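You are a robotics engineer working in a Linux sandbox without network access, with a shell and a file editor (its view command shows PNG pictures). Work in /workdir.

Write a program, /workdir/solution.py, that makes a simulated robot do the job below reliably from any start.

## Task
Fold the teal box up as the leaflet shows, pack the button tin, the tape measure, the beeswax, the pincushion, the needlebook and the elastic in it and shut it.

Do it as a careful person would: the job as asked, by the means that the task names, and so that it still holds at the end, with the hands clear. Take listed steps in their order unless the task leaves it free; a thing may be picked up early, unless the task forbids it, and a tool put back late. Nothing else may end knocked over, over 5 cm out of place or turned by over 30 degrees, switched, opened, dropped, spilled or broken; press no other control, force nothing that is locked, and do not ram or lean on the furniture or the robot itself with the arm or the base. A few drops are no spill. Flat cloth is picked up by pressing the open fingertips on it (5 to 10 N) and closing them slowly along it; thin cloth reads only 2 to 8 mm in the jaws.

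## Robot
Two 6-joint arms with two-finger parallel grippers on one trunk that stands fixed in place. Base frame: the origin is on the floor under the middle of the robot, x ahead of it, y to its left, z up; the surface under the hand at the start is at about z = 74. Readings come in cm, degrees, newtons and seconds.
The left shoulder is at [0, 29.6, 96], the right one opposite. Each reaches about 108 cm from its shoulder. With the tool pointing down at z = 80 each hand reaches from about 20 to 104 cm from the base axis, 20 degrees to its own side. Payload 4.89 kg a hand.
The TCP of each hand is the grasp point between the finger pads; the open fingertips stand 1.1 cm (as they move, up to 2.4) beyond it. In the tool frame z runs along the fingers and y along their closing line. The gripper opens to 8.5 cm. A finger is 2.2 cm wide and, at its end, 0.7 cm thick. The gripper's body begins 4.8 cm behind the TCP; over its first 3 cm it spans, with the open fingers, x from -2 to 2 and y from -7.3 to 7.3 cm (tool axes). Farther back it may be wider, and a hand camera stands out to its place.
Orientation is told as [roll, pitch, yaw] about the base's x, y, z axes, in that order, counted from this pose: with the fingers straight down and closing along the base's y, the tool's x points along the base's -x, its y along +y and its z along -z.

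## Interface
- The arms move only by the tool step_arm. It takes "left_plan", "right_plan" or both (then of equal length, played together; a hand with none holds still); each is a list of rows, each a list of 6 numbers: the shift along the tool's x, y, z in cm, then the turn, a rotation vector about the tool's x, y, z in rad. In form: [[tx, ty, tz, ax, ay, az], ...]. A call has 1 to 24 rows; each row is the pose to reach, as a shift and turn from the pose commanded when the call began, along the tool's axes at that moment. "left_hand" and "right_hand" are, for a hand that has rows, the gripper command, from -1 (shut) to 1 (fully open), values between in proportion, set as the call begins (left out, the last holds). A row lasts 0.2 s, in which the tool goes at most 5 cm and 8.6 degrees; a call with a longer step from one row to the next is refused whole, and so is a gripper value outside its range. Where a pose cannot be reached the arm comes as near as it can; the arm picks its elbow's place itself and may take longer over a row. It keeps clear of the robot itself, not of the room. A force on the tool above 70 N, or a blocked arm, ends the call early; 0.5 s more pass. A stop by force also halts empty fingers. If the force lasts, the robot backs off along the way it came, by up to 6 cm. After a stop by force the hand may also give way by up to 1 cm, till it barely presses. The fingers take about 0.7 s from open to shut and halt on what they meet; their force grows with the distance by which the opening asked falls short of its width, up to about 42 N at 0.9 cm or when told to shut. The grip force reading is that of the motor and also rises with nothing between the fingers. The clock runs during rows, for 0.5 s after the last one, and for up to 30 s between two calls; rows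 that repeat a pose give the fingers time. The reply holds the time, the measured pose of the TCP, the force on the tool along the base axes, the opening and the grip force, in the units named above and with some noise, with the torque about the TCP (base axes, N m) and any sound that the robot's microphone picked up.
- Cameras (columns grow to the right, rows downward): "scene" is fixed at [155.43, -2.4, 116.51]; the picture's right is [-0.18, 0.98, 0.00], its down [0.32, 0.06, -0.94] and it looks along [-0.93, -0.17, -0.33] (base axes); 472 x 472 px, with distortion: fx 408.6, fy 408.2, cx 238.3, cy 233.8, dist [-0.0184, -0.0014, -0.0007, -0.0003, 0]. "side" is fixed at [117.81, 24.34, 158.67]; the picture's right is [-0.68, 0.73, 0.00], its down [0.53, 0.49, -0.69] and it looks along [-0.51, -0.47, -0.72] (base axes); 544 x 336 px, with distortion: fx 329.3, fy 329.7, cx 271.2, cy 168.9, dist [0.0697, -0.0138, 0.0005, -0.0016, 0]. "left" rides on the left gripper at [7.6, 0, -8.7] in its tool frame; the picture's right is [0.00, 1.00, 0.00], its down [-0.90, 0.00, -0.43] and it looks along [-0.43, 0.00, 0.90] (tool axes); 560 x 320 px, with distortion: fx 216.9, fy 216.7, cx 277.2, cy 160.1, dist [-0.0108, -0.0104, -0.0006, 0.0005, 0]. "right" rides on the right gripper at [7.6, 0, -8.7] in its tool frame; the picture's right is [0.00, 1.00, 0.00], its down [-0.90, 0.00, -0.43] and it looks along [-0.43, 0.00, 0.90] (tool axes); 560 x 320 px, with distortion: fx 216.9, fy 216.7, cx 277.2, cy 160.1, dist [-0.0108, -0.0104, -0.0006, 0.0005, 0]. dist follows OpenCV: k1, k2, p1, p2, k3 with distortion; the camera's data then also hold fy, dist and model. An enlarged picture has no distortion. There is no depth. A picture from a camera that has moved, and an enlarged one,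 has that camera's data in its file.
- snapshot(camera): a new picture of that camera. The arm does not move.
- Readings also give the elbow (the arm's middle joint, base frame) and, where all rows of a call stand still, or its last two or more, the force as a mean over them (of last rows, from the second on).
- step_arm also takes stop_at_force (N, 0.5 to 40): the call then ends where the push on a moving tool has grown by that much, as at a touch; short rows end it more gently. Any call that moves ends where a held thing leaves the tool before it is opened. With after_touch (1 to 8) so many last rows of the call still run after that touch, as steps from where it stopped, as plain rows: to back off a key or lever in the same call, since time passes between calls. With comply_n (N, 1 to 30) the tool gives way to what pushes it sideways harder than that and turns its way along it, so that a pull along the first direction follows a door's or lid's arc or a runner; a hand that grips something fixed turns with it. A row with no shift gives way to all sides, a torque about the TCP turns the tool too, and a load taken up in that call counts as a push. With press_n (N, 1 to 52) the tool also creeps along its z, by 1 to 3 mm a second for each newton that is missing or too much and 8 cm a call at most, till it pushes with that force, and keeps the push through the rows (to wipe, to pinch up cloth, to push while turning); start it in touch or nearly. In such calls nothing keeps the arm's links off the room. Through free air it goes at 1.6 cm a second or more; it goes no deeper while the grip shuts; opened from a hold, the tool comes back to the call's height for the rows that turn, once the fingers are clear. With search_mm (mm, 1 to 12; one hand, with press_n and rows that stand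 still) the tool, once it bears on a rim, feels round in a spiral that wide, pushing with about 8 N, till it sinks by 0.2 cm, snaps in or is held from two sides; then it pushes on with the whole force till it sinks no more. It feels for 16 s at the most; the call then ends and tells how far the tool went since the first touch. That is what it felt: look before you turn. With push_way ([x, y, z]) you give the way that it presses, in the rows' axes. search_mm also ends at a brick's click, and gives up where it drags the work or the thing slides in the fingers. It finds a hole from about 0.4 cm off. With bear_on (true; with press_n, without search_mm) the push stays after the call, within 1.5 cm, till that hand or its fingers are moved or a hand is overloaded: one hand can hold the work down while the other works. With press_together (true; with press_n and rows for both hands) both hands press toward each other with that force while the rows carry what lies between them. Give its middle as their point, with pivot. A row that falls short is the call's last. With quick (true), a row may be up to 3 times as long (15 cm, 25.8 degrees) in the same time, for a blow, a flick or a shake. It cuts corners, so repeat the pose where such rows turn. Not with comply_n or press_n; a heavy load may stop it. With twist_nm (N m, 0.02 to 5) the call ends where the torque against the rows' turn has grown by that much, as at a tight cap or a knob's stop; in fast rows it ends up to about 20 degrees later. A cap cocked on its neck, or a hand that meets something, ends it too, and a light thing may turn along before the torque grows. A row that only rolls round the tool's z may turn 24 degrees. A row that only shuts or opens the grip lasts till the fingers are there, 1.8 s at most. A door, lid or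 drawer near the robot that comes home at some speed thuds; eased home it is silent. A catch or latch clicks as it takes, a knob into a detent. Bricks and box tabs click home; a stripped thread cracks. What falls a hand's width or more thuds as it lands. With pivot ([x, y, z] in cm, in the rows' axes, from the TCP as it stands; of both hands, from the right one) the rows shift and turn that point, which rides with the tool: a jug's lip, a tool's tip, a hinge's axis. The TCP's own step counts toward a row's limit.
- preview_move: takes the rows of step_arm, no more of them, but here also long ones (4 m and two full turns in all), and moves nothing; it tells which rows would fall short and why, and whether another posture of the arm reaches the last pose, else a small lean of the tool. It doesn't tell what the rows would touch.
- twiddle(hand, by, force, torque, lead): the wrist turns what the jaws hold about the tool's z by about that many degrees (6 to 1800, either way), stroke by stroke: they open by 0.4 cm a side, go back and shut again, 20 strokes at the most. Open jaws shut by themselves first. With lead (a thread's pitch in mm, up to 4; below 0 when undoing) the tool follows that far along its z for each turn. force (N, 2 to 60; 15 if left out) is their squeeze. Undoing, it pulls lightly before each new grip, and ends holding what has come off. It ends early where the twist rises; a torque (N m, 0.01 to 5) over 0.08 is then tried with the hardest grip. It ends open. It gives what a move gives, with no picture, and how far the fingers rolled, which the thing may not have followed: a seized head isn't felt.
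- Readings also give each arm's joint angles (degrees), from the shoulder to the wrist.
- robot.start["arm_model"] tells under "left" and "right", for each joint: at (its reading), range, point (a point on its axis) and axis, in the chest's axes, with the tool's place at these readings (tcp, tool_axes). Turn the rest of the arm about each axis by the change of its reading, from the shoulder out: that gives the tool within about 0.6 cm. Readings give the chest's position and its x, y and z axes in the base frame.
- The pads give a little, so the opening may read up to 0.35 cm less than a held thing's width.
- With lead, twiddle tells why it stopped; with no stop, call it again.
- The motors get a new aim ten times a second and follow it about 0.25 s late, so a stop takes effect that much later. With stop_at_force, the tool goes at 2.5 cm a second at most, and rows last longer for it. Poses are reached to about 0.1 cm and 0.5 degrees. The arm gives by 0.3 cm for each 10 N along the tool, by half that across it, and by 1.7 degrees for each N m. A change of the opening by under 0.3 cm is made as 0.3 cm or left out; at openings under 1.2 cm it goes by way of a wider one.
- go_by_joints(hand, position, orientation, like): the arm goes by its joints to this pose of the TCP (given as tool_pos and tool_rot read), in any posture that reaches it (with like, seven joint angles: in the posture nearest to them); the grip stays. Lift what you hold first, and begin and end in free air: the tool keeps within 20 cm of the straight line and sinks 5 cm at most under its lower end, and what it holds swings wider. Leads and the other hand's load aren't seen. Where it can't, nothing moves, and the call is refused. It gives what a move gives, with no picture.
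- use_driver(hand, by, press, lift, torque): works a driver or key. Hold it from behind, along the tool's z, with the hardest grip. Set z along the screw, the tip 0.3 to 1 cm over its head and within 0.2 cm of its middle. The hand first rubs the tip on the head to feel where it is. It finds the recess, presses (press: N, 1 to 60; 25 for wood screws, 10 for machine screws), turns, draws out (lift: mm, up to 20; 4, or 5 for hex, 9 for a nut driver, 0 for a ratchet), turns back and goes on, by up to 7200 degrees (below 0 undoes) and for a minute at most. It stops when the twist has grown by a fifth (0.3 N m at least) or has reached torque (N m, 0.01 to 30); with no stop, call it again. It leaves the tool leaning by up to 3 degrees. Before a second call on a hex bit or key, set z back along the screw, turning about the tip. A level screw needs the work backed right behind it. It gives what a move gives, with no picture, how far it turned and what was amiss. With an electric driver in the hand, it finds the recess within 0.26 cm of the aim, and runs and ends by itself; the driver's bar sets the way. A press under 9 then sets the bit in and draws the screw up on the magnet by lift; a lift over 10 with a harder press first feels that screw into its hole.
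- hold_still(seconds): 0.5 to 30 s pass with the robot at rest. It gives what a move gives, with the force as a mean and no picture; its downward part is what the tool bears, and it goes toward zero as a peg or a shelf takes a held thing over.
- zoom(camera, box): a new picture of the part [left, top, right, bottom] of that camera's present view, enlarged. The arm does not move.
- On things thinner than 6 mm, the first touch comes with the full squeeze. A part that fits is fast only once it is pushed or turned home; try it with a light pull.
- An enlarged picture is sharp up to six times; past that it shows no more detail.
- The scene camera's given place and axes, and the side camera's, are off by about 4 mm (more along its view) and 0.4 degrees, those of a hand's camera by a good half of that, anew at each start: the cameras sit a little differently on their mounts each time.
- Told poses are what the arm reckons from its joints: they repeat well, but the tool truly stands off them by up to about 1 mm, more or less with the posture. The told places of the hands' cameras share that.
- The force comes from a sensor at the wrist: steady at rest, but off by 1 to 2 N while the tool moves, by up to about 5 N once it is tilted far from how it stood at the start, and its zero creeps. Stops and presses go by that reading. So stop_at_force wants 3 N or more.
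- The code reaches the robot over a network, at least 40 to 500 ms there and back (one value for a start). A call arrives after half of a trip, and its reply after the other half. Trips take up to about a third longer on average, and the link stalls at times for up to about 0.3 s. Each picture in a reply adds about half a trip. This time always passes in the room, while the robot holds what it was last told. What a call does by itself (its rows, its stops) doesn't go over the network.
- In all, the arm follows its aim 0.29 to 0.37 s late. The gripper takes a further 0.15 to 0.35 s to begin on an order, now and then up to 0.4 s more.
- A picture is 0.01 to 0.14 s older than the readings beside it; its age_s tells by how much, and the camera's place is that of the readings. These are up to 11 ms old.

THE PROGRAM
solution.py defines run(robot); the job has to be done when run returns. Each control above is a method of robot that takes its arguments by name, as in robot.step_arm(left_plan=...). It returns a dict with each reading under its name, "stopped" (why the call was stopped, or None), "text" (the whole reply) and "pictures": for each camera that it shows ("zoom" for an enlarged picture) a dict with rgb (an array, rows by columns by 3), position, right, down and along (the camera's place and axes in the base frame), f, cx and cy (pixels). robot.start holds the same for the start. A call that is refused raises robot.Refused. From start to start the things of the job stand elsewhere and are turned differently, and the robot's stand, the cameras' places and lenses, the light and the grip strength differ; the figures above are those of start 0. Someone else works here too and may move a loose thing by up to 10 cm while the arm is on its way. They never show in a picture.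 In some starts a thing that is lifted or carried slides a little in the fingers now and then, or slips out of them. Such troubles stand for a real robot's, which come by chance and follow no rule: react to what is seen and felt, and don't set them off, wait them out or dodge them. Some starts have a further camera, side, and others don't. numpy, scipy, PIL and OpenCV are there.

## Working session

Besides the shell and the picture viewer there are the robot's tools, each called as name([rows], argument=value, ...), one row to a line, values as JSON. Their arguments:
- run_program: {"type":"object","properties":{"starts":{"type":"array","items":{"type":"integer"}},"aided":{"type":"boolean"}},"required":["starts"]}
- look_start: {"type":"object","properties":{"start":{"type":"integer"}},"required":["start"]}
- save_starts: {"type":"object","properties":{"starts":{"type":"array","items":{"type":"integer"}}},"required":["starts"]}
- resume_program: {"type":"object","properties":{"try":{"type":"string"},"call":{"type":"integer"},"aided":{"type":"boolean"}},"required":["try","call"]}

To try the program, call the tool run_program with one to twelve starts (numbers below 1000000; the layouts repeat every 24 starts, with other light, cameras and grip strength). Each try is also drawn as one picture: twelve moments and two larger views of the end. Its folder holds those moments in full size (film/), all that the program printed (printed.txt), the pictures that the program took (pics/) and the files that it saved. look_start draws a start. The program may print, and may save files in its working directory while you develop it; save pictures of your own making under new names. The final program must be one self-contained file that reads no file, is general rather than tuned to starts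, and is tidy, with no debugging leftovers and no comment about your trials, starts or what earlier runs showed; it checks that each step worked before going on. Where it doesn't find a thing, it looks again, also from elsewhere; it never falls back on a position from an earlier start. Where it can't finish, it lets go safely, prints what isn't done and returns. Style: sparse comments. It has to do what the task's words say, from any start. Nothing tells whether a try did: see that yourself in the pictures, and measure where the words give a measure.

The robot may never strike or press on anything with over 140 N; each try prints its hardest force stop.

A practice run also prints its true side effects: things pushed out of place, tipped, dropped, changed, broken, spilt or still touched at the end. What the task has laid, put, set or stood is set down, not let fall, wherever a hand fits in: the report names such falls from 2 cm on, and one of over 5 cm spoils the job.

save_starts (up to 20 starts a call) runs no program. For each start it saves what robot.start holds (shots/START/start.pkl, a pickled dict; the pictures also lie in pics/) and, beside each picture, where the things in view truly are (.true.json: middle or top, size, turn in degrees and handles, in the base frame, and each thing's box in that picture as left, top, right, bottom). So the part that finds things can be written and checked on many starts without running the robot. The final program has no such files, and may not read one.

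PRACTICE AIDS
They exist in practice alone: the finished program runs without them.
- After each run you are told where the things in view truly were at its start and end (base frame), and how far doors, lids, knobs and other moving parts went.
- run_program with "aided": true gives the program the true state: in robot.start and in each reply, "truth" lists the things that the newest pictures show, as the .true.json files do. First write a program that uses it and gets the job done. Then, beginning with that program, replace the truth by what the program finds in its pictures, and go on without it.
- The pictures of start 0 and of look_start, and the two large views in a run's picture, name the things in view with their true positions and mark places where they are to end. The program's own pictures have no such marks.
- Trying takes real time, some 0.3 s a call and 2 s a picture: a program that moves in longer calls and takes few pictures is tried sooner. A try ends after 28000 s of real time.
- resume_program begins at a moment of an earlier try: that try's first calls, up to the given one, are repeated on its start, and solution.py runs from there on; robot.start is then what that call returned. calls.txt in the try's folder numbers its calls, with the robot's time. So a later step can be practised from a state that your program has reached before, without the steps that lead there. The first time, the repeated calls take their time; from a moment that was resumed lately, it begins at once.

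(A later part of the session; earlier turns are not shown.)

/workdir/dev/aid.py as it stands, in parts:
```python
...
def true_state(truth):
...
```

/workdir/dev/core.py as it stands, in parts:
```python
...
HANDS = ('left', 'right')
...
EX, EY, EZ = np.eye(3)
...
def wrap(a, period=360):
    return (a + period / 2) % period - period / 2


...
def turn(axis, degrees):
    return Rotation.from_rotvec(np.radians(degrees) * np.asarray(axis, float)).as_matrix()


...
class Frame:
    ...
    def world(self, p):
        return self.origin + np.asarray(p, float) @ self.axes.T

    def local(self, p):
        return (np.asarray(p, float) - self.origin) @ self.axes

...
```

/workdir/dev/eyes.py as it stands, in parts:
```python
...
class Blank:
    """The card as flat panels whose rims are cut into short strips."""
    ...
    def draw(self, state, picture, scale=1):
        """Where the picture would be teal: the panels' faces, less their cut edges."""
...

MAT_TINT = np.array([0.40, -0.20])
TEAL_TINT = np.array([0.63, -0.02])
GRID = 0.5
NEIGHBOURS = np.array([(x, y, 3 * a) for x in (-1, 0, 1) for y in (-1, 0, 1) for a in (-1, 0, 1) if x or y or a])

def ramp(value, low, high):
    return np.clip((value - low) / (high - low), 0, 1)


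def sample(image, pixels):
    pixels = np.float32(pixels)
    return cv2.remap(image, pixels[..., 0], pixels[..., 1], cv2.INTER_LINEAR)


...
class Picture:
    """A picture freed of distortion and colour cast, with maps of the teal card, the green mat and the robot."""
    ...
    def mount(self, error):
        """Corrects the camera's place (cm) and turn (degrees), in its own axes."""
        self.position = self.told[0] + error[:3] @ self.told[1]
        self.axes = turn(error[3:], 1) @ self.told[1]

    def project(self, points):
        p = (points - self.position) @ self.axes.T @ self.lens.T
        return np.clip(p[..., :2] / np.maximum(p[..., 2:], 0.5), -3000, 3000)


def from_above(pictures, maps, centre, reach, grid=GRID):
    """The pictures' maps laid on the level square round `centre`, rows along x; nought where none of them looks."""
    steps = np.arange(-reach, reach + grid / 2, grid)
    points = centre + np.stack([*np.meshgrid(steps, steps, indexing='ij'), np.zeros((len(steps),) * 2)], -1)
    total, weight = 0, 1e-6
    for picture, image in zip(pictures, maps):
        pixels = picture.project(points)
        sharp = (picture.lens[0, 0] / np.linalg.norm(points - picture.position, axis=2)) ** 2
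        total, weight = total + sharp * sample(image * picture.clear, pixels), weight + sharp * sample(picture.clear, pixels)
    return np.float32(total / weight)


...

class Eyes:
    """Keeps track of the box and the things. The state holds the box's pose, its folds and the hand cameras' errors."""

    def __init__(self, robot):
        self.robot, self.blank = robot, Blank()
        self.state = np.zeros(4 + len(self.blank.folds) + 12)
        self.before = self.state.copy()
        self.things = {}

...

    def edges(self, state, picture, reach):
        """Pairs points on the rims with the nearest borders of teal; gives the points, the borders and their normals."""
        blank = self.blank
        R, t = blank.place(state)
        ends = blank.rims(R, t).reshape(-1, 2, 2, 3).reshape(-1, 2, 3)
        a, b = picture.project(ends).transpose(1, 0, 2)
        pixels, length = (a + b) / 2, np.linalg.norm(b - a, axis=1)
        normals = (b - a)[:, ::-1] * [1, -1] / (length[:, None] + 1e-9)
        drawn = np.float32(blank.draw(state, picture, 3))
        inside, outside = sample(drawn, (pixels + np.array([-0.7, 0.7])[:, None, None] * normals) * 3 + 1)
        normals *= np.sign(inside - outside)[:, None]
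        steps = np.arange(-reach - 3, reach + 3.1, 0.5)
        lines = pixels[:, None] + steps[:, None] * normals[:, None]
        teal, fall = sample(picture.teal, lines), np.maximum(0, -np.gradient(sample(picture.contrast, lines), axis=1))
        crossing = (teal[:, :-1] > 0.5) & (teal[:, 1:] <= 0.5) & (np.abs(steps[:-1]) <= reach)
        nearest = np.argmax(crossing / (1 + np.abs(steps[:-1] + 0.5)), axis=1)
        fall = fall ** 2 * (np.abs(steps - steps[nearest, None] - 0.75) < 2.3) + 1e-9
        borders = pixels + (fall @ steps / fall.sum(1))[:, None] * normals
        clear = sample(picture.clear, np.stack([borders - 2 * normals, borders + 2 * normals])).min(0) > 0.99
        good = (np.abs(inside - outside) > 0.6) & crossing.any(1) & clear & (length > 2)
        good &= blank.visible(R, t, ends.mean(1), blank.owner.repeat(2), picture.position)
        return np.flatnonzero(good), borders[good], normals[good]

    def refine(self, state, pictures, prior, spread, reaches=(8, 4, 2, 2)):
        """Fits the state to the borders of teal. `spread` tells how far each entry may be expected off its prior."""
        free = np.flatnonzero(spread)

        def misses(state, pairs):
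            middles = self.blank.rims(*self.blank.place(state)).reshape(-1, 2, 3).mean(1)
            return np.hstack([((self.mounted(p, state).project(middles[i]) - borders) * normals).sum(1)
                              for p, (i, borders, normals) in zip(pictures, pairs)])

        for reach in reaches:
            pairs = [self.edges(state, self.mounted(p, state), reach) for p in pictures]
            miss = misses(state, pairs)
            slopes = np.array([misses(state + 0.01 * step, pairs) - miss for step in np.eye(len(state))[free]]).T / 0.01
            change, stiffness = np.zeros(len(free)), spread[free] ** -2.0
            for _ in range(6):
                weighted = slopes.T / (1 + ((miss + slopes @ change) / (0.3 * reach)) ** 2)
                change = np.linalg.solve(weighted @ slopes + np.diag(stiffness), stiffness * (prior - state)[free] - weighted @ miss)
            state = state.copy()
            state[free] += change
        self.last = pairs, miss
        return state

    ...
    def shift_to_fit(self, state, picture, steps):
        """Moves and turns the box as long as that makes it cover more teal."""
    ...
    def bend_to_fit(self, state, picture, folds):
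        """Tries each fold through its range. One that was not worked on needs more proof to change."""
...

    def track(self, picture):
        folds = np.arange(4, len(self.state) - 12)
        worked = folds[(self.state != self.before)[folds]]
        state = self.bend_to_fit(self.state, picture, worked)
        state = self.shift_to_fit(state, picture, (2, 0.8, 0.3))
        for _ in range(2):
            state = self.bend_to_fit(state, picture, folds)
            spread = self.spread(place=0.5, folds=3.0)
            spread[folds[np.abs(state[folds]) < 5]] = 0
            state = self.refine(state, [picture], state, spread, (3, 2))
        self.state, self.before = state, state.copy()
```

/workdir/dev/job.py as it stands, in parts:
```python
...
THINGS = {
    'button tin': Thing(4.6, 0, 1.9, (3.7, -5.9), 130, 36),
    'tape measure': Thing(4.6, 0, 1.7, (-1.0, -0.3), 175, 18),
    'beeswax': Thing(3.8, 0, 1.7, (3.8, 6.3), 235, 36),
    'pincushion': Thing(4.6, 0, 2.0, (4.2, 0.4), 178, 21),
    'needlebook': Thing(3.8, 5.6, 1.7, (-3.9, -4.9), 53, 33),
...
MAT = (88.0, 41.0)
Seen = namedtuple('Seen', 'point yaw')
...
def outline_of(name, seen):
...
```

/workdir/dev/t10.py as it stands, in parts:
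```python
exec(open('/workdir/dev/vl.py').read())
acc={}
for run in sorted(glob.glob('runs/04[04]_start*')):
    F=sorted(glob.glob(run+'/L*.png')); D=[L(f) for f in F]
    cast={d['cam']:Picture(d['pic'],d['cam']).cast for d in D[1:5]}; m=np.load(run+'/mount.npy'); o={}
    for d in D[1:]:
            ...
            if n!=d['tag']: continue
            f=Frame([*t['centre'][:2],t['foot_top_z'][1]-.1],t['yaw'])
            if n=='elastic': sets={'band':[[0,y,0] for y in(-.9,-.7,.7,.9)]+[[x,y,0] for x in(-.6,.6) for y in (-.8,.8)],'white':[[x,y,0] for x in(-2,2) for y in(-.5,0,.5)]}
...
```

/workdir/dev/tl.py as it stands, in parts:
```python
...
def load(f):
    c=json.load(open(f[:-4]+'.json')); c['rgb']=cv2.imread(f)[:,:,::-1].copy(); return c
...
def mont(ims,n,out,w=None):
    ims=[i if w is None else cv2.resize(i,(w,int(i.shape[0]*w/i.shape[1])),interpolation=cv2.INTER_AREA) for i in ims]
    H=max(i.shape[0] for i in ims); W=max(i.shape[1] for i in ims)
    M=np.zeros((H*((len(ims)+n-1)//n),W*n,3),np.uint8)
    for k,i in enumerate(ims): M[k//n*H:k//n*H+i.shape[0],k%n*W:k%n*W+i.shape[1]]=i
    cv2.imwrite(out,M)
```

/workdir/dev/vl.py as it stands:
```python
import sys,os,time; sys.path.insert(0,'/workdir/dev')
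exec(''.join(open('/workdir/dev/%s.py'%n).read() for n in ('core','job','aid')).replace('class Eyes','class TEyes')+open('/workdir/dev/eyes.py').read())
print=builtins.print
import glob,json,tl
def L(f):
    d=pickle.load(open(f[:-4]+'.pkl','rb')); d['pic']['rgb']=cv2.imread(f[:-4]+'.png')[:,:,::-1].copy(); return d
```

```bash
cd /workdir && python3 - <<'P'
s=open('dev/eyes.py').read()
a=s.index("def from_above"); b=s.index("class Eyes:")
s=s[:a]+'''class Plan:
    """A level rectangle on which pictures are laid, to be searched for flat shapes."""

    def __init__(self, frame, xs, ys, grid):
        x, y = np.meshgrid(np.arange(*xs, grid), np.arange(*ys, grid), indexing='ij')
        self.points, self.yaw, self.grid = frame.world(np.stack([x, y, 0 * x], -1)), frame.yaw, grid

    def blend(self, pictures, maps):
        """The maps seen from above, each place mostly from the sharpest picture; nought where none shows it."""
        total, weight = 0, 1e-6
        for picture, image in zip(pictures, maps):
            pixels = picture.project(self.points)
            sharp = (picture.lens[0, 0] / np.linalg.norm(self.points - picture.position, axis=2)) ** 2
            total, weight = total + sharp * sample(image * picture.clear, pixels), weight + sharp * sample(picture.clear, pixels)
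        return np.float32(total / weight)

    def match(self, view, shapes, yaws, rim, hollow=False):
        """The frame in which the shapes are best filled and a rim round them is best empty, and how well."""
        rim = disc(rim / self.grid)
        n = int(np.linalg.norm(np.vstack(shapes), axis=1).max() / self.grid) + len(rim)
        view, best = np.pad(view, n), (-np.inf,)
        for yaw in yaws:
            inside = np.zeros((2 * n + 1,) * 2, np.uint8)
            for shape in shapes:
                corners = (np.asarray(shape) @ turn(EZ, yaw)[:2, :2].T / self.grid + n)[:, ::-1]
                cv2.fillConvexPoly(inside, np.int32(np.round(corners * 16)), 1, shift=4)
            template = 2.0 * inside - cv2.dilate(inside, rim) - hollow * cv2.erode(inside, rim)
            _, score, _, (j, i) = cv2.minMaxLoc(cv2.matchTemplate(view, np.float32(template), cv2.TM_CCORR))
            best = max(best, (score / (template > 0).sum(), yaw, i, j))
        score, yaw, i, j = best
        return Frame(self.points[i, j], self.yaw + yaw), score


'''+s[b:]
s=s.replace("GRID = 0.5\n","""TINTS = {
    'button tin': (-0.70, -0.02), 'tape measure': (-0.42, 0.10), 'beeswax': (-0.19, -0.66),
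    'pincushion': (0.37, -0.39), 'needlebook': (0.20, 0.41), 'elastic': (-0.51, -0.69),
    'white': (-0.03, -0.02), 'wood': (-0.14, -0.30), 'mat': MAT_TINT, 'teal': TEAL_TINT, 'shade': (0.2, -0.15),
}
""")
s=s.replace("def sample(image","""def disc(radius):
    return cv2.getStructuringElement(cv2.MORPH_ELLIPSE, (2 * int(round(radius)) + 1,) * 2)


def sample(image""")
s+='''
    def spot_things(self, picture, table):
        """The things that a picture shows on or beside the mat."""
        plan = Plan(Frame(table.world([0, 0, 1.5]), table.yaw), (20, MAT[0] + 6), (-MAT[1], 2), 0.12)
        nearest = np.linalg.norm(picture.tint[:, :, None] - np.float32(list(TINTS.values())), axis=3).argmin(2)
        pixels = picture.project(plan.points)
        masks = {name: sample(np.float32(nearest == i), pixels) for i, name in enumerate(TINTS)}
        band = cv2.dilate(cv2.morphologyEx(masks['elastic'], cv2.MORPH_OPEN, disc(2)), disc(2.2 / plan.grid))
        masks['elastic'] += masks['white'] * band * sample(ramp(picture.light, 0.9, 1.2), pixels)
        found = {}
        for name, thing in THINGS.items():
            shape = outline_of(name, Seen(np.zeros(3), 0))[:, :2]
            view = cv2.morphologyEx(cv2.morphologyEx(masks[name], cv2.MORPH_OPEN, disc(1)), cv2.MORPH_CLOSE, disc(4))
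            frame, score = plan.match(view, [shape], range(0, 180, 3) if thing.length else [-table.yaw], 0.8)
            self.scores[name] = score
            if score > 0.45:
                found[name] = Seen(frame.origin - thing.height / 2 * EZ, frame.yaw)
        return found
'''
open('dev/eyes.py','w').write(s)
P
cat > dev/t11.py <<'E'
exec(open('/workdir/dev/vl.py').read())
errs={}; ims=[]
for run in sys.argv[1:] or sorted(glob.glob('runs/04[04]_start*')):
    F=sorted(glob.glob(run+'/L*.png')); D=[L(f) for f in F]
    cast={d['cam']:Picture(d['pic'],d['cam']).cast for d in D[1:5]}; m=np.load(run+'/mount.npy'); T={}
    for d in D[:5]: T.update({t['name']:t for t in d['truth']})
    yaw=wrap(T['elastic']['yaw']-177); ft=Frame(np.r_[T['elastic']['centre'][:2],74.07],yaw); tt=Frame(ft.world([20-93,2+13,0]),yaw)
    e=Eyes(None); e.scores={}
    for f,d in zip(F,D):
        if d['tag'] in ('look','survey') or d['cam'] not in HANDS: continue
        p=Picture(d['pic'],d['cam'],cast[d['cam']]); p.mount(m.reshape(2,6)[HANDS.index(d['cam'])]); t0=time.time()
        S=e.spot_things(p,tt); dt=time.time()-t0; T.update({t['name']:t for t in d['truth']}); now=[t['name'] for t in d['truth']]; o=''
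        for n in THINGS:
            if n in S:
                er=np.r_[(S[n].point-T[n]['centre'])[:2],wrap(S[n].yaw-T[n]['yaw'],180) if THINGS[n].length else 0]
                errs.setdefault((n,'own' if d['tag']==n else 'box' if T[n]['foot_top_z'][0]<74.7 else 'other'),[]).append(np.r_[er,e.scores[n]])
                if (abs(er)>[.5,.5,6]).any(): o+=' %s %s %.2f'%(n[:4],er,e.scores[n])
            elif n in now and d['tag'] in (n,'things') or e.scores[n]>.25 and n not in now: o+=' %s %s %.2f'%(n[:4],'MISSED' if n in now else 'ghost',e.scores[n])
        if o: print(f[5:-4],d['tag'][:4],o)
print(dt)
for k,v in sorted(errs.items()): v=np.array(v); print(k,len(v),abs(v[:,:3]).max(0),v[:,3].min().round(2),np.median(v,0))
E
python3 dev/t11.py
```

```text
040_start1/L189 thin  butt [ 0.52 -0.44  0.  ] 0.92 bees [0.52 0.16 0.  ] 0.69 need [ 0.52 -0.08  2.  ] 0.89
040_start1/L239 pinc  need [ 0.52  0.04 -1.  ] 0.86
040_start14/L191 thin  butt [ 0.4  -0.68  0.  ] 0.91 bees MISSED 0.17
040_start14/L224 bees  elas [  1.24  -0.2  -75.  ] 0.50
044_start14/L189 thin  butt [ 0.28 -0.56  0.  ] 0.91 bees MISSED 0.17
044_start14/L205 thin  tape MISSED 0.08 bees MISSED 0.00 pinc MISSED 0.00 need MISSED 0.00 elas MISSED 0.00
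044_start14/L211 tape  bees [0.16 0.52 0.  ] 0.80 need [-0.8  -0.92 86.  ] 0.71
044_start14/L221 thin  bees MISSED 0.00 pinc MISSED 0.00 need MISSED 0.00 elas MISSED 0.00
044_start14/L226 bees  elas [  1.24   0.04 -75.  ] 0.50
044_start14/L229 bees  need [  1.    -0.32 -82.  ] 0.48
044_start14/L240 thin  pinc MISSED 0.00 need MISSED 0.00 elas MISSED 0.00
044_start14/L246 pinc  need [ 1.48 -0.2  68.  ] 0.70
044_start14/L256 thin  need MISSED 0.00 elas MISSED 0.00
044_start14/L272 thin  elas MISSED 0.00
044_start8/L195 thin  need [ 0.52 -0.08 -1.  ] 0.90
044_start8/L210 thin  tape MISSED 0.12 bees MISSED 0.00 pinc MISSED 0.00 need MISSED 0.00 elas MISSED 0.00
044_start8/L213 tape  bees [0.16 0.52 0.  ] 0.80
044_start8/L216 tape  bees [0.28 0.88 0.  ] 0.79 need [-0.92 -0.08 -4.  ] 0.74 elas [ 0.16  0.52 -6.  ] 0.64
044_start8/L226 thin  bees MISSED 0.00 pinc MISSED 0.00 need MISSED 0.00 elas MISSED 0.00
044_start8/L232 bees  need [ 1.36 -1.04 44.  ] 0.48
044_start8/L235 bees  need [ 1.24 -0.32 74.  ] 0.57
044_start8/L246 thin  pinc MISSED 0.00 need MISSED 0.00 elas MISSED 0.00
044_start8/L263 thin  need MISSED 0.00 elas MISSED 0.00
044_start8/L279 thin  elas MISSED 0.00
0.3386695384979248
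('beeswax', 'box') 8 [0.2  0.18 0.  ] 0.85 [-0.2  -0.08  0.    0.89]
('beeswax', 'other') 6 [0.52 0.88 0.  ] 0.69 [0.28 0.4  0.   0.79]
('beeswax', 'own') 6 [0.2  0.32 0.  ] 0.8 [-0.2  -0.2   0.    0.85]
('button tin', 'box') 12 [0.32 0.26 0.  ] 0.93 [-0.31 -0.21  0.    0.94]
('button tin', 'other') 4 [0.52 0.68 0.  ] 0.9 [ 0.34 -0.5   0.    0.91]
('button tin', 'own') 6 [0.32 0.2  0.  ] 0.83 [-0.2  -0.08  0.    0.91]
('elastic', 'box') 2 [0.12 0.18 0.  ] 0.9 [-0.08 -0.15  0.    0.9 ]
('elastic', 'other') 12 [ 1.24  0.52 75.  ] 0.5 [0.04 0.04 0.   0.79]
('elastic', 'own') 4 [0.2 0.2 0. ] 0.91 [-0.2  -0.14  0.    0.91]
('needlebook', 'box') 4 [0.42 0.22 3.  ] 0.81 [-0.39 -0.16 -2.    0.87]
('needlebook', 'other') 19 [ 1.48  1.04 86.  ] 0.48 [ 0.4  -0.2  -1.    0.86]
('needlebook', 'own') 6 [0.32 0.2  1.  ] 0.89 [-0.2  -0.14 -1.    0.94]
('pincushion', 'box') 6 [0.24 0.28 0.  ] 0.69 [-0.24 -0.19  0.    0.71]
('pincushion', 'other') 12 [0.44 0.44 0.  ] 0.5 [-0.38 -0.26  0.    0.71]
('pincushion', 'own') 6 [0.44 0.08 0.  ] 0.71 [-0.44 -0.08  0.    0.73]
('tape measure', 'box') 10 [0.3  0.18 0.  ] 0.89 [-0.14 -0.14  0.    0.93]
('tape measure', 'other') 4 [0.28 0.32 0.  ] 0.89 [ 0.04 -0.2   0.    0.93]
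('tape measure', 'own') 6 [0.44 0.32 0.  ] 0.8 [-0.38 -0.14  0.    0.88]
```

```bash
cd /workdir && cat > dev/t12.py <<'E'
exec(open('/workdir/dev/vl.py').read())
ims=[]
PAL=np.uint8([[0,0,255],[200,130,255],[0,230,255],[0,255,0],[255,0,0],[0,128,255],[255,255,255],[120,160,190],[60,110,50],[130,130,0],[60,60,60]])
for f in sys.argv[1:]:
    run=os.path.dirname(f); D=[L(g) for g in sorted(glob.glob(run+'/L*.png'))[1:5]]; cast={d['cam']:Picture(d['pic'],d['cam']).cast for d in D}
    d=L(f); p=Picture(d['pic'],d['cam'],cast[d['cam']])
    nearest = np.linalg.norm(p.tint[:, :, None] - np.float32(list(TINTS.values())), axis=3).argmin(2)
    ims+=[d['pic']['rgb'][:,:,::-1],PAL[nearest]]
    for t in d['truth']:
        if t['name']=='beeswax':
            uv=p.project(np.array(t['centre'])+[[1.2,0,.8],[0,1.2,.8],[-5,0,-.8],[0,-4.5,-.8]]); print(sample(p.tint,uv[None])[0].tolist(),sample(d['pic']['rgb'],uv[None])[0].tolist())
tl.mont(ims,2,'dev/a.png')
E
python3 dev/t12.py runs/044_start14/L189.png runs/040_start1/L189.png runs/044_start14/L288.png
```

```text
[[-0.08037561923265457, -0.4074600338935852], [-0.053384650498628616, -0.38705164194107056], [-0.19226598739624023, -0.28411412239074707], [-0.202030748128891, -0.2799462080001831]] [[230, 204, 129], [227, 205, 131], [189, 148, 104], [202, 156, 111]]
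[[-0.22312188148498535, -0.7780314683914185], [-0.21482621133327484, -0.8035903573036194], [-0.21530377864837646, -0.3235763907432556], [-0.22500130534172058, -0.3289066553115845]] [[190, 152, 70], [204, 162, 73], [145, 116, 86], [159, 126, 93]]
[[-0.1892467588186264, -0.5403810143470764], [-0.18856579065322876, -0.584318995475769], [0.5969511866569519, -0.016286630183458328], [0.285555899143219, -0.3446722626686096]] [[201, 158, 86], [182, 143, 74], [57, 102, 96], [69, 91, 59]]
```

View /workdir/dev/a.png

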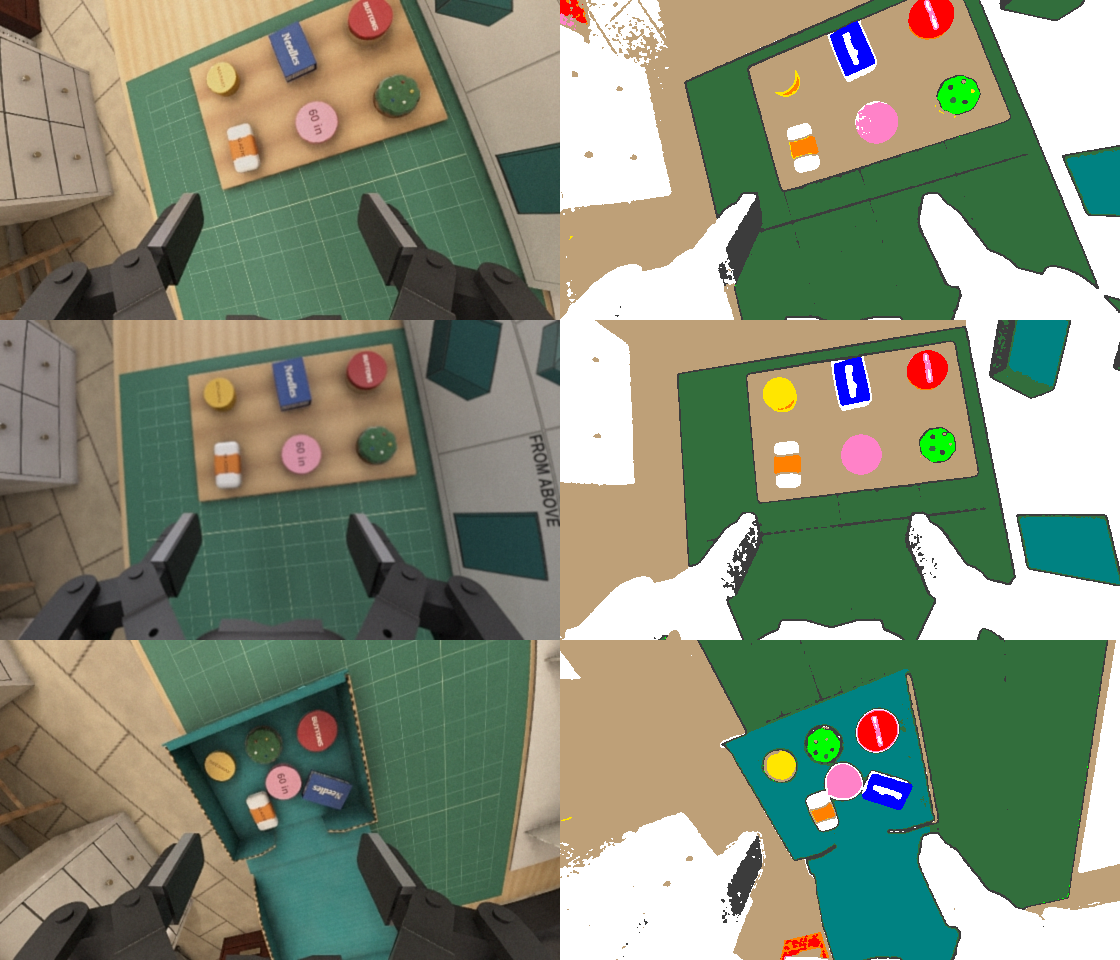

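```bash
cd /workdir && python3 - <<'P'
s=open('dev/eyes.py').read()
a=s.index("class Eyes:")
s=s[:a]+'''class Eyes:
    """Keeps track of the box and the things. The state holds the box's pose, its folds and the hand cameras' errors."""

    def __init__(self, robot):
        self.robot, self.blank = robot, Blank()
        self.state = np.zeros(4 + len(self.blank.folds) + 12)
        self.before = self.state.copy()
        self.table = None
        self.casts, self.things, self.sureness = {}, {}, {}

    @property
    def box(self):
        return Frame(self.state[:3], self.state[3])

    @box.setter
    def box(self, frame):
        self.state[:4] = *frame.origin, frame.yaw

    @property
    def angles(self):
        return dict(zip(self.blank.folds, self.state[4:]))

    def expect(self, fold, angle):
        self.state[4 + self.blank.folds.index(fold)] = angle

    def mounted(self, picture, state):
        if picture.camera in HANDS:
            picture.mount(state[-12:].reshape(2, 6)[HANDS.index(picture.camera)])
        return picture

    def shot(self, camera):
        shot = self.robot.snapshot(camera=camera)['pictures'][camera]
        return self.mounted(Picture(shot, camera, self.casts.get(camera)), self.state)

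    # The mat and the flat blank

    def find_mat(self, pictures, plan, yaws, rim):
        corners = np.array([[1, 1], [-1, 1], [-1, -1], [1, -1]]) * MAT / 2
        view = plan.blend(pictures, [2 * (p.mat + p.teal) - 1 for p in pictures])
        middle, score = plan.match(view, [corners], yaws, rim, hollow=True); self.note = score
        self.table = Frame(middle.world([*corners[1], 0]), middle.yaw)
        return score > 0.9

    def find_blank(self, pictures):
        plan = Plan(self.table, (0, MAT[0]), (-MAT[1] - 10, 20), 0.7)
        view = plan.blend(pictures, [2 * p.teal - 1 for p in pictures])
        self.box, score = plan.match(view, self.blank.outlines, range(-180, 180, 3), 2.0); self.note = self.note, score
        return score > 0.7

    def get_bearings(self, pictures):
        """Finds the mat and the blank roughly, anywhere ahead; says whether it did."""
        plan = Plan(Frame([0, 0, TABLE_HEIGHT], 0), (-10, 130), (-80, 80), 1.0)
        return self.find_mat(pictures, plan, range(-90, 90, 2), 3.0) and self.find_blank(pictures)

    def calibrate(self, pictures, height=None):
        """Fits the blank and the hand cameras to several views; says whether they all agree."""
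        self.casts.update({p.camera: p.cast for p in pictures})
        if height is not None:
            self.state[2] = height
        prior = np.r_[self.state[:-12], np.zeros(12)]
        self.state = self.refine(self.state, pictures, prior, self.spread(3.0, height is None, 0, 0.25), (12, 8, 4, 2, 2))
        self.before = self.state.copy()
        middle = Frame(np.r_[self.table.world([MAT[0] / 2, -MAT[1] / 2, 0])[:2], self.state[2]], self.table.yaw)
        plan = Plan(middle, (-MAT[0] / 2 - 8, MAT[0] / 2 + 8), (-MAT[1] / 2 - 8, MAT[1] / 2 + 8), 0.2)
        pictures = [self.mounted(p, self.state) for p in pictures]
        return self.find_mat(pictures, plan, np.arange(-4, 4.1, 0.25), 1.0) and all(map(self.agrees, pictures))

    # Fitting the card's shape to a picture

    def score(self, state, picture):
        return float(np.vdot(self.blank.draw(state, picture), picture.gain))

    def agrees(self, picture):
        """Whether teal ends where the fitted card ends."""
        drawn = self.blank.draw(self.state, picture)
        inner, outer = cv2.erode(drawn, disc(3)), cv2.dilate(drawn, disc(3))
        filled, empty = inner - cv2.erode(inner, disc(4)), cv2.dilate(outer, disc(4)) - outer
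        wrong = np.vdot(filled * picture.clear, picture.teal < 0.5) + np.vdot(empty * picture.clear, picture.teal > 0.5)
        shown = np.vdot(filled + empty, picture.clear); self.wrong = getattr(self, 'wrong', []) + [round(wrong / (shown + 1), 3)]
        return shown > 1500 and wrong < 0.12 * shown

'''+s[s.index("    def edges(self"):s.index("    def track(self")].replace("        self.last = pairs, miss\n","")+'''    def track(self, picture):
        folds = np.arange(4, len(self.state) - 12)
        state = self.bend_to_fit(self.state, picture, folds[(self.state != self.before)[folds]])
        state = self.shift_to_fit(state, picture, (2, 0.8, 0.3))
        for _ in range(2):
            state = self.bend_to_fit(state, picture, folds)
            spread = self.spread(place=0.5, folds=3.0)
            spread[folds[np.abs(state[folds]) < 5]] = 0
            state = self.refine(state, [picture], state, spread, (3, 2))
        return state

    def follow(self, picture):
        """Updates the box's pose and folds; says whether the picture bears them out."""
        expected, self.state = self.state, self.track(picture)
        if not self.agrees(picture):
            self.state = expected
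            return False
        self.before = self.state.copy()
        return True

    # The things

    def masks(self, picture, plan):
        """For each thing, the places of a plan that have its colour, in any degree of glare."""
        palette = np.float32([np.multiply(tint, s) for tint in TINTS.values() for s in (1.1, 0.85, 0.6)])
        nearest = ((palette ** 2).sum(1) - 2 * picture.tint @ palette.T).argmin(2) // 3
        pixels = picture.project(plan.points)
        masks = {name: sample(np.float32(nearest == i), pixels) for i, name in enumerate(TINTS)}
        band = cv2.dilate(cv2.morphologyEx(masks['elastic'], cv2.MORPH_OPEN, disc(3)), disc(2.2 / plan.grid))
        masks['elastic'] += masks['white'] * band * sample(ramp(picture.light, 0.9, 1.2), pixels)
        return {name: cv2.morphologyEx(cv2.morphologyEx(masks[name], cv2.MORPH_OPEN, disc(1)), cv2.MORPH_CLOSE, disc(4))
                for name in THINGS}

    def list_things(self, picture):
        """Notes the things that a picture shows on or beside the mat, and forgets those that have gone."""
        plan = Plan(Frame(self.table.world([0, 0, 1.5]), self.table.yaw), (20, MAT[0] + 6), (-MAT[1], 2), 0.12)
        for name, view in self.masks(picture, plan).items():
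            thing, known = THINGS[name], self.things.get(name)
            shape = outline_of(name, Seen(np.zeros(3), 0))[:, :2]
            frame, score = plan.match(view, [shape], range(0, 180, 3) if thing.length else [-plan.yaw], 0.8); self.scores[name] = score
            seen = Seen(frame.origin - thing.height / 2 * EZ, frame.yaw)
            if score > 0.45:
                if known is None or score > self.sureness[name] - 0.08 or np.linalg.norm(seen.point - known.point) > 2:
                    self.things[name], self.sureness[name] = seen, score
            elif known and (np.abs(picture.project(known.point) - [280, 105]) < [230, 70]).all():
                del self.things[name]

    def find(self, picture, name):
        self.things.pop(name, None)
        self.list_things(picture)
        return self.things.get(name)
'''
s=s.replace("'white': (-0.03, -0.02), 'wood': (-0.14, -0.30), 'mat': MAT_TINT, 'teal': TEAL_TINT, 'shade': (0.2, -0.15),","'white': (-0.02, -0.02), 'wood': (-0.19, -0.31), 'mat': MAT_TINT, 'teal': TEAL_TINT,")
s=s.replace("MAT_TINT = np","TABLE_HEIGHT = 74.0\nMAT_TINT = np")
s=s.replace("self.casts, self.things, self.sureness = {}, {}, {}","self.casts, self.things, self.sureness = {}, {}, {}; self.scores = {}")
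open('dev/eyes.py','w').write(s)
s=open('dev/t11.py').read()
s=s.replace("S=e.spot_things(p,tt)","e.table=tt; e.things={}; e.list_things(p); S=e.things").replace("elif n in now and d['tag'] in (n,'things')","elif n in now and d['tag'] in (n,'things') and (abs(p.project(np.array(T[n]['centre']))-[280,105])<[230,70]).all()")
s=s.replace("if (abs(er)>[.5,.5,6]).any()","if (abs(er)>[.6,.6,6]).any() and e.scores[n]>.75")
open('dev/t11.py','w').write(s)
P
python3 dev/t11.py; cat > dev/t2.py <<'E'
exec(open('/workdir/dev/vl.py').read())
R=[]
for s in list(range(0,42))+[65,89]:
    st=pickle.load(open(f'shots/{s}/start.pkl','rb')); t0=time.time()
    pics=[Picture(p,c) for c,p in st['pictures'].items() if c!='side']
    e=Eyes(None); ok=e.get_bearings(pics); T={}
    for j in glob.glob(f'shots/{s}/pics/*.true.json'):
        J=json.load(open(j)); J=J if isinstance(J,list) else J['things']
        T.update({t['name']:t for t in J})
    tb,_=true_state(list(T.values()))
    yaw=wrap(T['elastic']['yaw']-177); ft=Frame(np.r_[T['elastic']['centre'][:2],74.07],yaw); tt=Frame(ft.world([20-93,2+13,0]),yaw)
    if not ok: print(s,e.note); continue
    R.append(np.r_[tt.local(e.table.world([44,-20.5,0]))[:2]-[44,-20.5],wrap(e.table.yaw-yaw),tb.local(e.box.origin)[:2],wrap(e.box.yaw-tb.yaw),e.note])
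R=np.array(R); print(R.min(0),R.max(0),time.time()-t0)
for run in sorted(glob.glob('runs/04[04]_start*')):
    D=[L(f) for f in sorted(glob.glob(run+'/L*.png'))[:5]]; T={}
    for d in D: T.update({t['name']:t for t in d['truth']})
    yaw=wrap(T['elastic']['yaw']-177); ft=Frame(np.r_[T['elastic']['centre'][:2],74.07],yaw); tt=Frame(ft.world([20-93,2+13,0]),yaw)
    st=pickle.load(open(f'shots/{run.split("start")[1]}/start.pkl','rb')); tb,_=true_state(D[0]['truth'])
    e=Eyes(None); e.get_bearings([Picture(p,c) for c,p in st['pictures'].items() if c!='side'])
    pics=[Picture(d['pic'],d['cam']) for d in D[1:]]; t0=time.time()
    e.find_blank(pics); a=e.calibrate(pics); z=e.state[2]; b=e.calibrate(pics,74.07)
    print(run,a,b,'%.2f'%z,tb.local(e.box.origin)[:2],'%.1f'%(e.box.yaw-tb.yaw),tt.local(e.table.origin)[:2],'%.2f %.2f'%(e.table.yaw-yaw,e.note),np.array(e.wrong[-4:]),'%.1fs'%(time.time()-t0))
E
python3 dev/t2.py
```

```text
040_start14/L191 thin  butt [ 0.4  -0.68  0.  ] 0.90
044_start8/L216 tape  need [-0.92 -0.08 -4.  ] 0.75
0.31156253814697266
('beeswax', 'box') 8 [0.2  0.22 0.  ] 0.81 [-0.2   0.08  0.    0.83]
('beeswax', 'other') 10 [0.64 0.88 0.  ] 0.69 [0.28 0.16 0.   0.73]
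('beeswax', 'own') 6 [0.2  0.32 0.  ] 0.83 [-0.14 -0.14  0.    0.85]
('button tin', 'box') 12 [0.32 0.26 0.  ] 0.94 [-0.31 -0.21  0.    0.95]
('button tin', 'other') 4 [0.52 0.68 0.  ] 0.9 [ 0.4  -0.44  0.    0.9 ]
('button tin', 'own') 6 [0.2  0.32 0.  ] 0.83 [-0.2  -0.08  0.    0.9 ]
('elastic', 'box') 2 [0.04 0.18 0.  ] 0.9 [-0.02 -0.15  0.    0.9 ]
('elastic', 'other') 12 [ 1.12  0.52 75.  ] 0.52 [ 0.04  0.1  -1.5   0.77]
('elastic', 'own') 4 [0.32 0.2  3.  ] 0.86 [-0.26 -0.14  0.    0.89]
('needlebook', 'box') 4 [0.3  0.22 3.  ] 0.88 [-0.27 -0.16 -2.    0.89]
('needlebook', 'other') 20 [ 1.48  1.04 86.  ] 0.47 [ 0.4  -0.14 -1.    0.84]
('needlebook', 'own') 6 [0.2 0.2 1. ] 0.9 [-0.2  -0.14 -1.    0.95]
('pincushion', 'box') 6 [0.12 0.28 0.  ] 0.82 [-0.12 -0.19  0.    0.83]
('pincushion', 'other') 13 [0.32 0.56 0.  ] 0.49 [-0.2  -0.2   0.    0.83]
('pincushion', 'own') 6 [0.2 0.2 0. ] 0.83 [-0.2  -0.08  0.    0.84]
('tape measure', 'box') 10 [0.3  0.18 0.  ] 0.83 [-0.18 -0.14  0.    0.91]
('tape measure', 'other') 4 [0.28 0.32 0.  ] 0.92 [ 0.1  -0.14  0.    0.93]
('tape measure', 'own') 6 [0.44 0.2  0.  ] 0.91 [-0.32 -0.14  0.    0.94]
7 0.744939453125
9 0.832634033203125
13 0.89973291015625
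15 0.8970896809895833
20 0.8897594401041666
22 0.84199658203125
27 0.8262162272135417
30 0.8780945638020833
33 0.7765780655795305
34 0.692364566540592
35 0.8112353515625
38 0.8630446984023644
[-2.   -3.5  -1.   -2.46 -1.47 -1.88  0.9   0.91] [2.   0.9  0.   0.89 0.41 4.56 1.21 1.14] 0.33368492126464844
runs/040_start0 True True 74.50 [-0.09  0.12] -0.2 [ 1.09 -0.31] -0.25 0.93 [0. 0. 0. 0.] 1.7sTraceback (most recent call last):
  File "/workdir/dev/t2.py", line 23, in <module>
    print(run,a,b,'%.2f'%z,tb.local(e.box.origin)[:2],'%.1f'%(e.box.yaw-tb.yaw),tt.local(e.table.origin)[:2],'%.2f %.2f'%(e.table.yaw-yaw,e.note),np.array(e.wrong[-4:]),'%.1fs'%(time.time()-t0))
                                                                                                                                                           ^^^^^^^
AttributeError: 'Eyes' object has no attribute 'wrong'
```

```bash
cd /workdir && sed -i 's/return score > 0.9$/return score > 0.5/' dev/eyes.py && cat >> dev/t2.py <<'E'
    plan=Plan(tt,(-8,96),(-49,8),0.1); v=plan.blend([e.mounted(p,e.state) for p in pics],[2*(p.mat+p.teal)-1 for p in pics])
    def ed(a,o): k=np.flatnonzero(a>0); return np.r_[k[0],k[-1]]*.1+o
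    print('    mat x',ed(np.median(v[:,100:470],1),-8),'y near',ed(np.median(v[100:300],0),-49),'y far',ed(np.median(v[700:940],0),-49))
    ims=globals().setdefault('ims',[]); ims.append(cv2.cvtColor(np.uint8((v.T[::-1]+1)*127),cv2.COLOR_GRAY2BGR))
tl.mont(ims,3,'dev/a.png',520)
E
python3 dev/t2.py
```

```text
[-2.   -3.5  -2.   -2.46 -1.47 -1.88  0.69  0.91] [2.   0.9  0.   0.89 0.41 4.56 1.21 1.14] 0.3146626949310303
runs/040_start0 True True 74.50 [-0.09  0.12] -0.2 [ 1.09 -0.31] -0.25 0.93 [0. 0. 0. 0.] 1.5s
    mat x [ 0.9 68.8] y near [-40.4  -0.3] y far [-39.7  -0.4]
runs/040_start1 True True 73.98 [-0.01 -0.06] -0.1 [ 1.18 -0.12] -0.50 0.85 [0. 0. 0. 0.] 1.5s
    mat x [ 0.8 68.8] y near [-41.8  -0.2] y far [-39.6  -0.8]
runs/040_start14 True True 74.31 [-0.1  -0.05] -0.4 [0.97 0.66] -1.00 0.82 [0. 0. 0. 0.] 1.5s
    mat x [ 0.6 87.6] y near [-40.3  -0.1] y far [-39.2  -0.5]
runs/044_start0 True True 74.50 [-0.09  0.12] -0.2 [ 1.09 -0.31] -0.25 0.93 [0. 0. 0. 0.] 1.5s
    mat x [ 0.9 68.8] y near [-40.4  -0.3] y far [-39.7  -0.4]
runs/044_start14 True True 74.31 [-0.1  -0.03] -0.4 [0.97 0.66] -1.00 0.80 [0. 0. 0. 0.] 1.5s
    mat x [ 0.6 87.6] y near [-39.9  -0.1] y far [-39.2  -0.5]
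runs/044_start22 True True 74.41 [ 0.04 -0.01] -0.1 [1.27 0.27] -0.75 0.82 [0. 0. 0. 0.] 1.5s
    mat x [ 0.9 69. ] y near [-40.8   0.5] y far [-39.2  -0.5]
runs/044_start3 True True 74.38 [-0.    0.04] 0.1 [ 0.89 -0.11] -0.25 0.96 [0. 0. 0. 0.] 1.5s
    mat x [ 0.8 68.9] y near [-41.   -0.2] y far [-39.3  -0.3]
runs/044_start7 True True 73.83 [-0.06 -0.02] 0.0 [ 0.6 -0.1] 0.00 0.94 [0. 0. 0. 0.] 1.5s
    mat x [ 0.8 88.1] y near [-40.8  -0.3] y far [-39.8  -0.2]
runs/044_start8 True True 73.93 [-0.08 -0.11] -0.5 [ 0.98 -0.12] -0.50 0.95 [0. 0. 0. 0.] 1.5s
    mat x [ 0.7 68.8] y near [-40.5  -0.2] y far [-39.3  -0.5]
```

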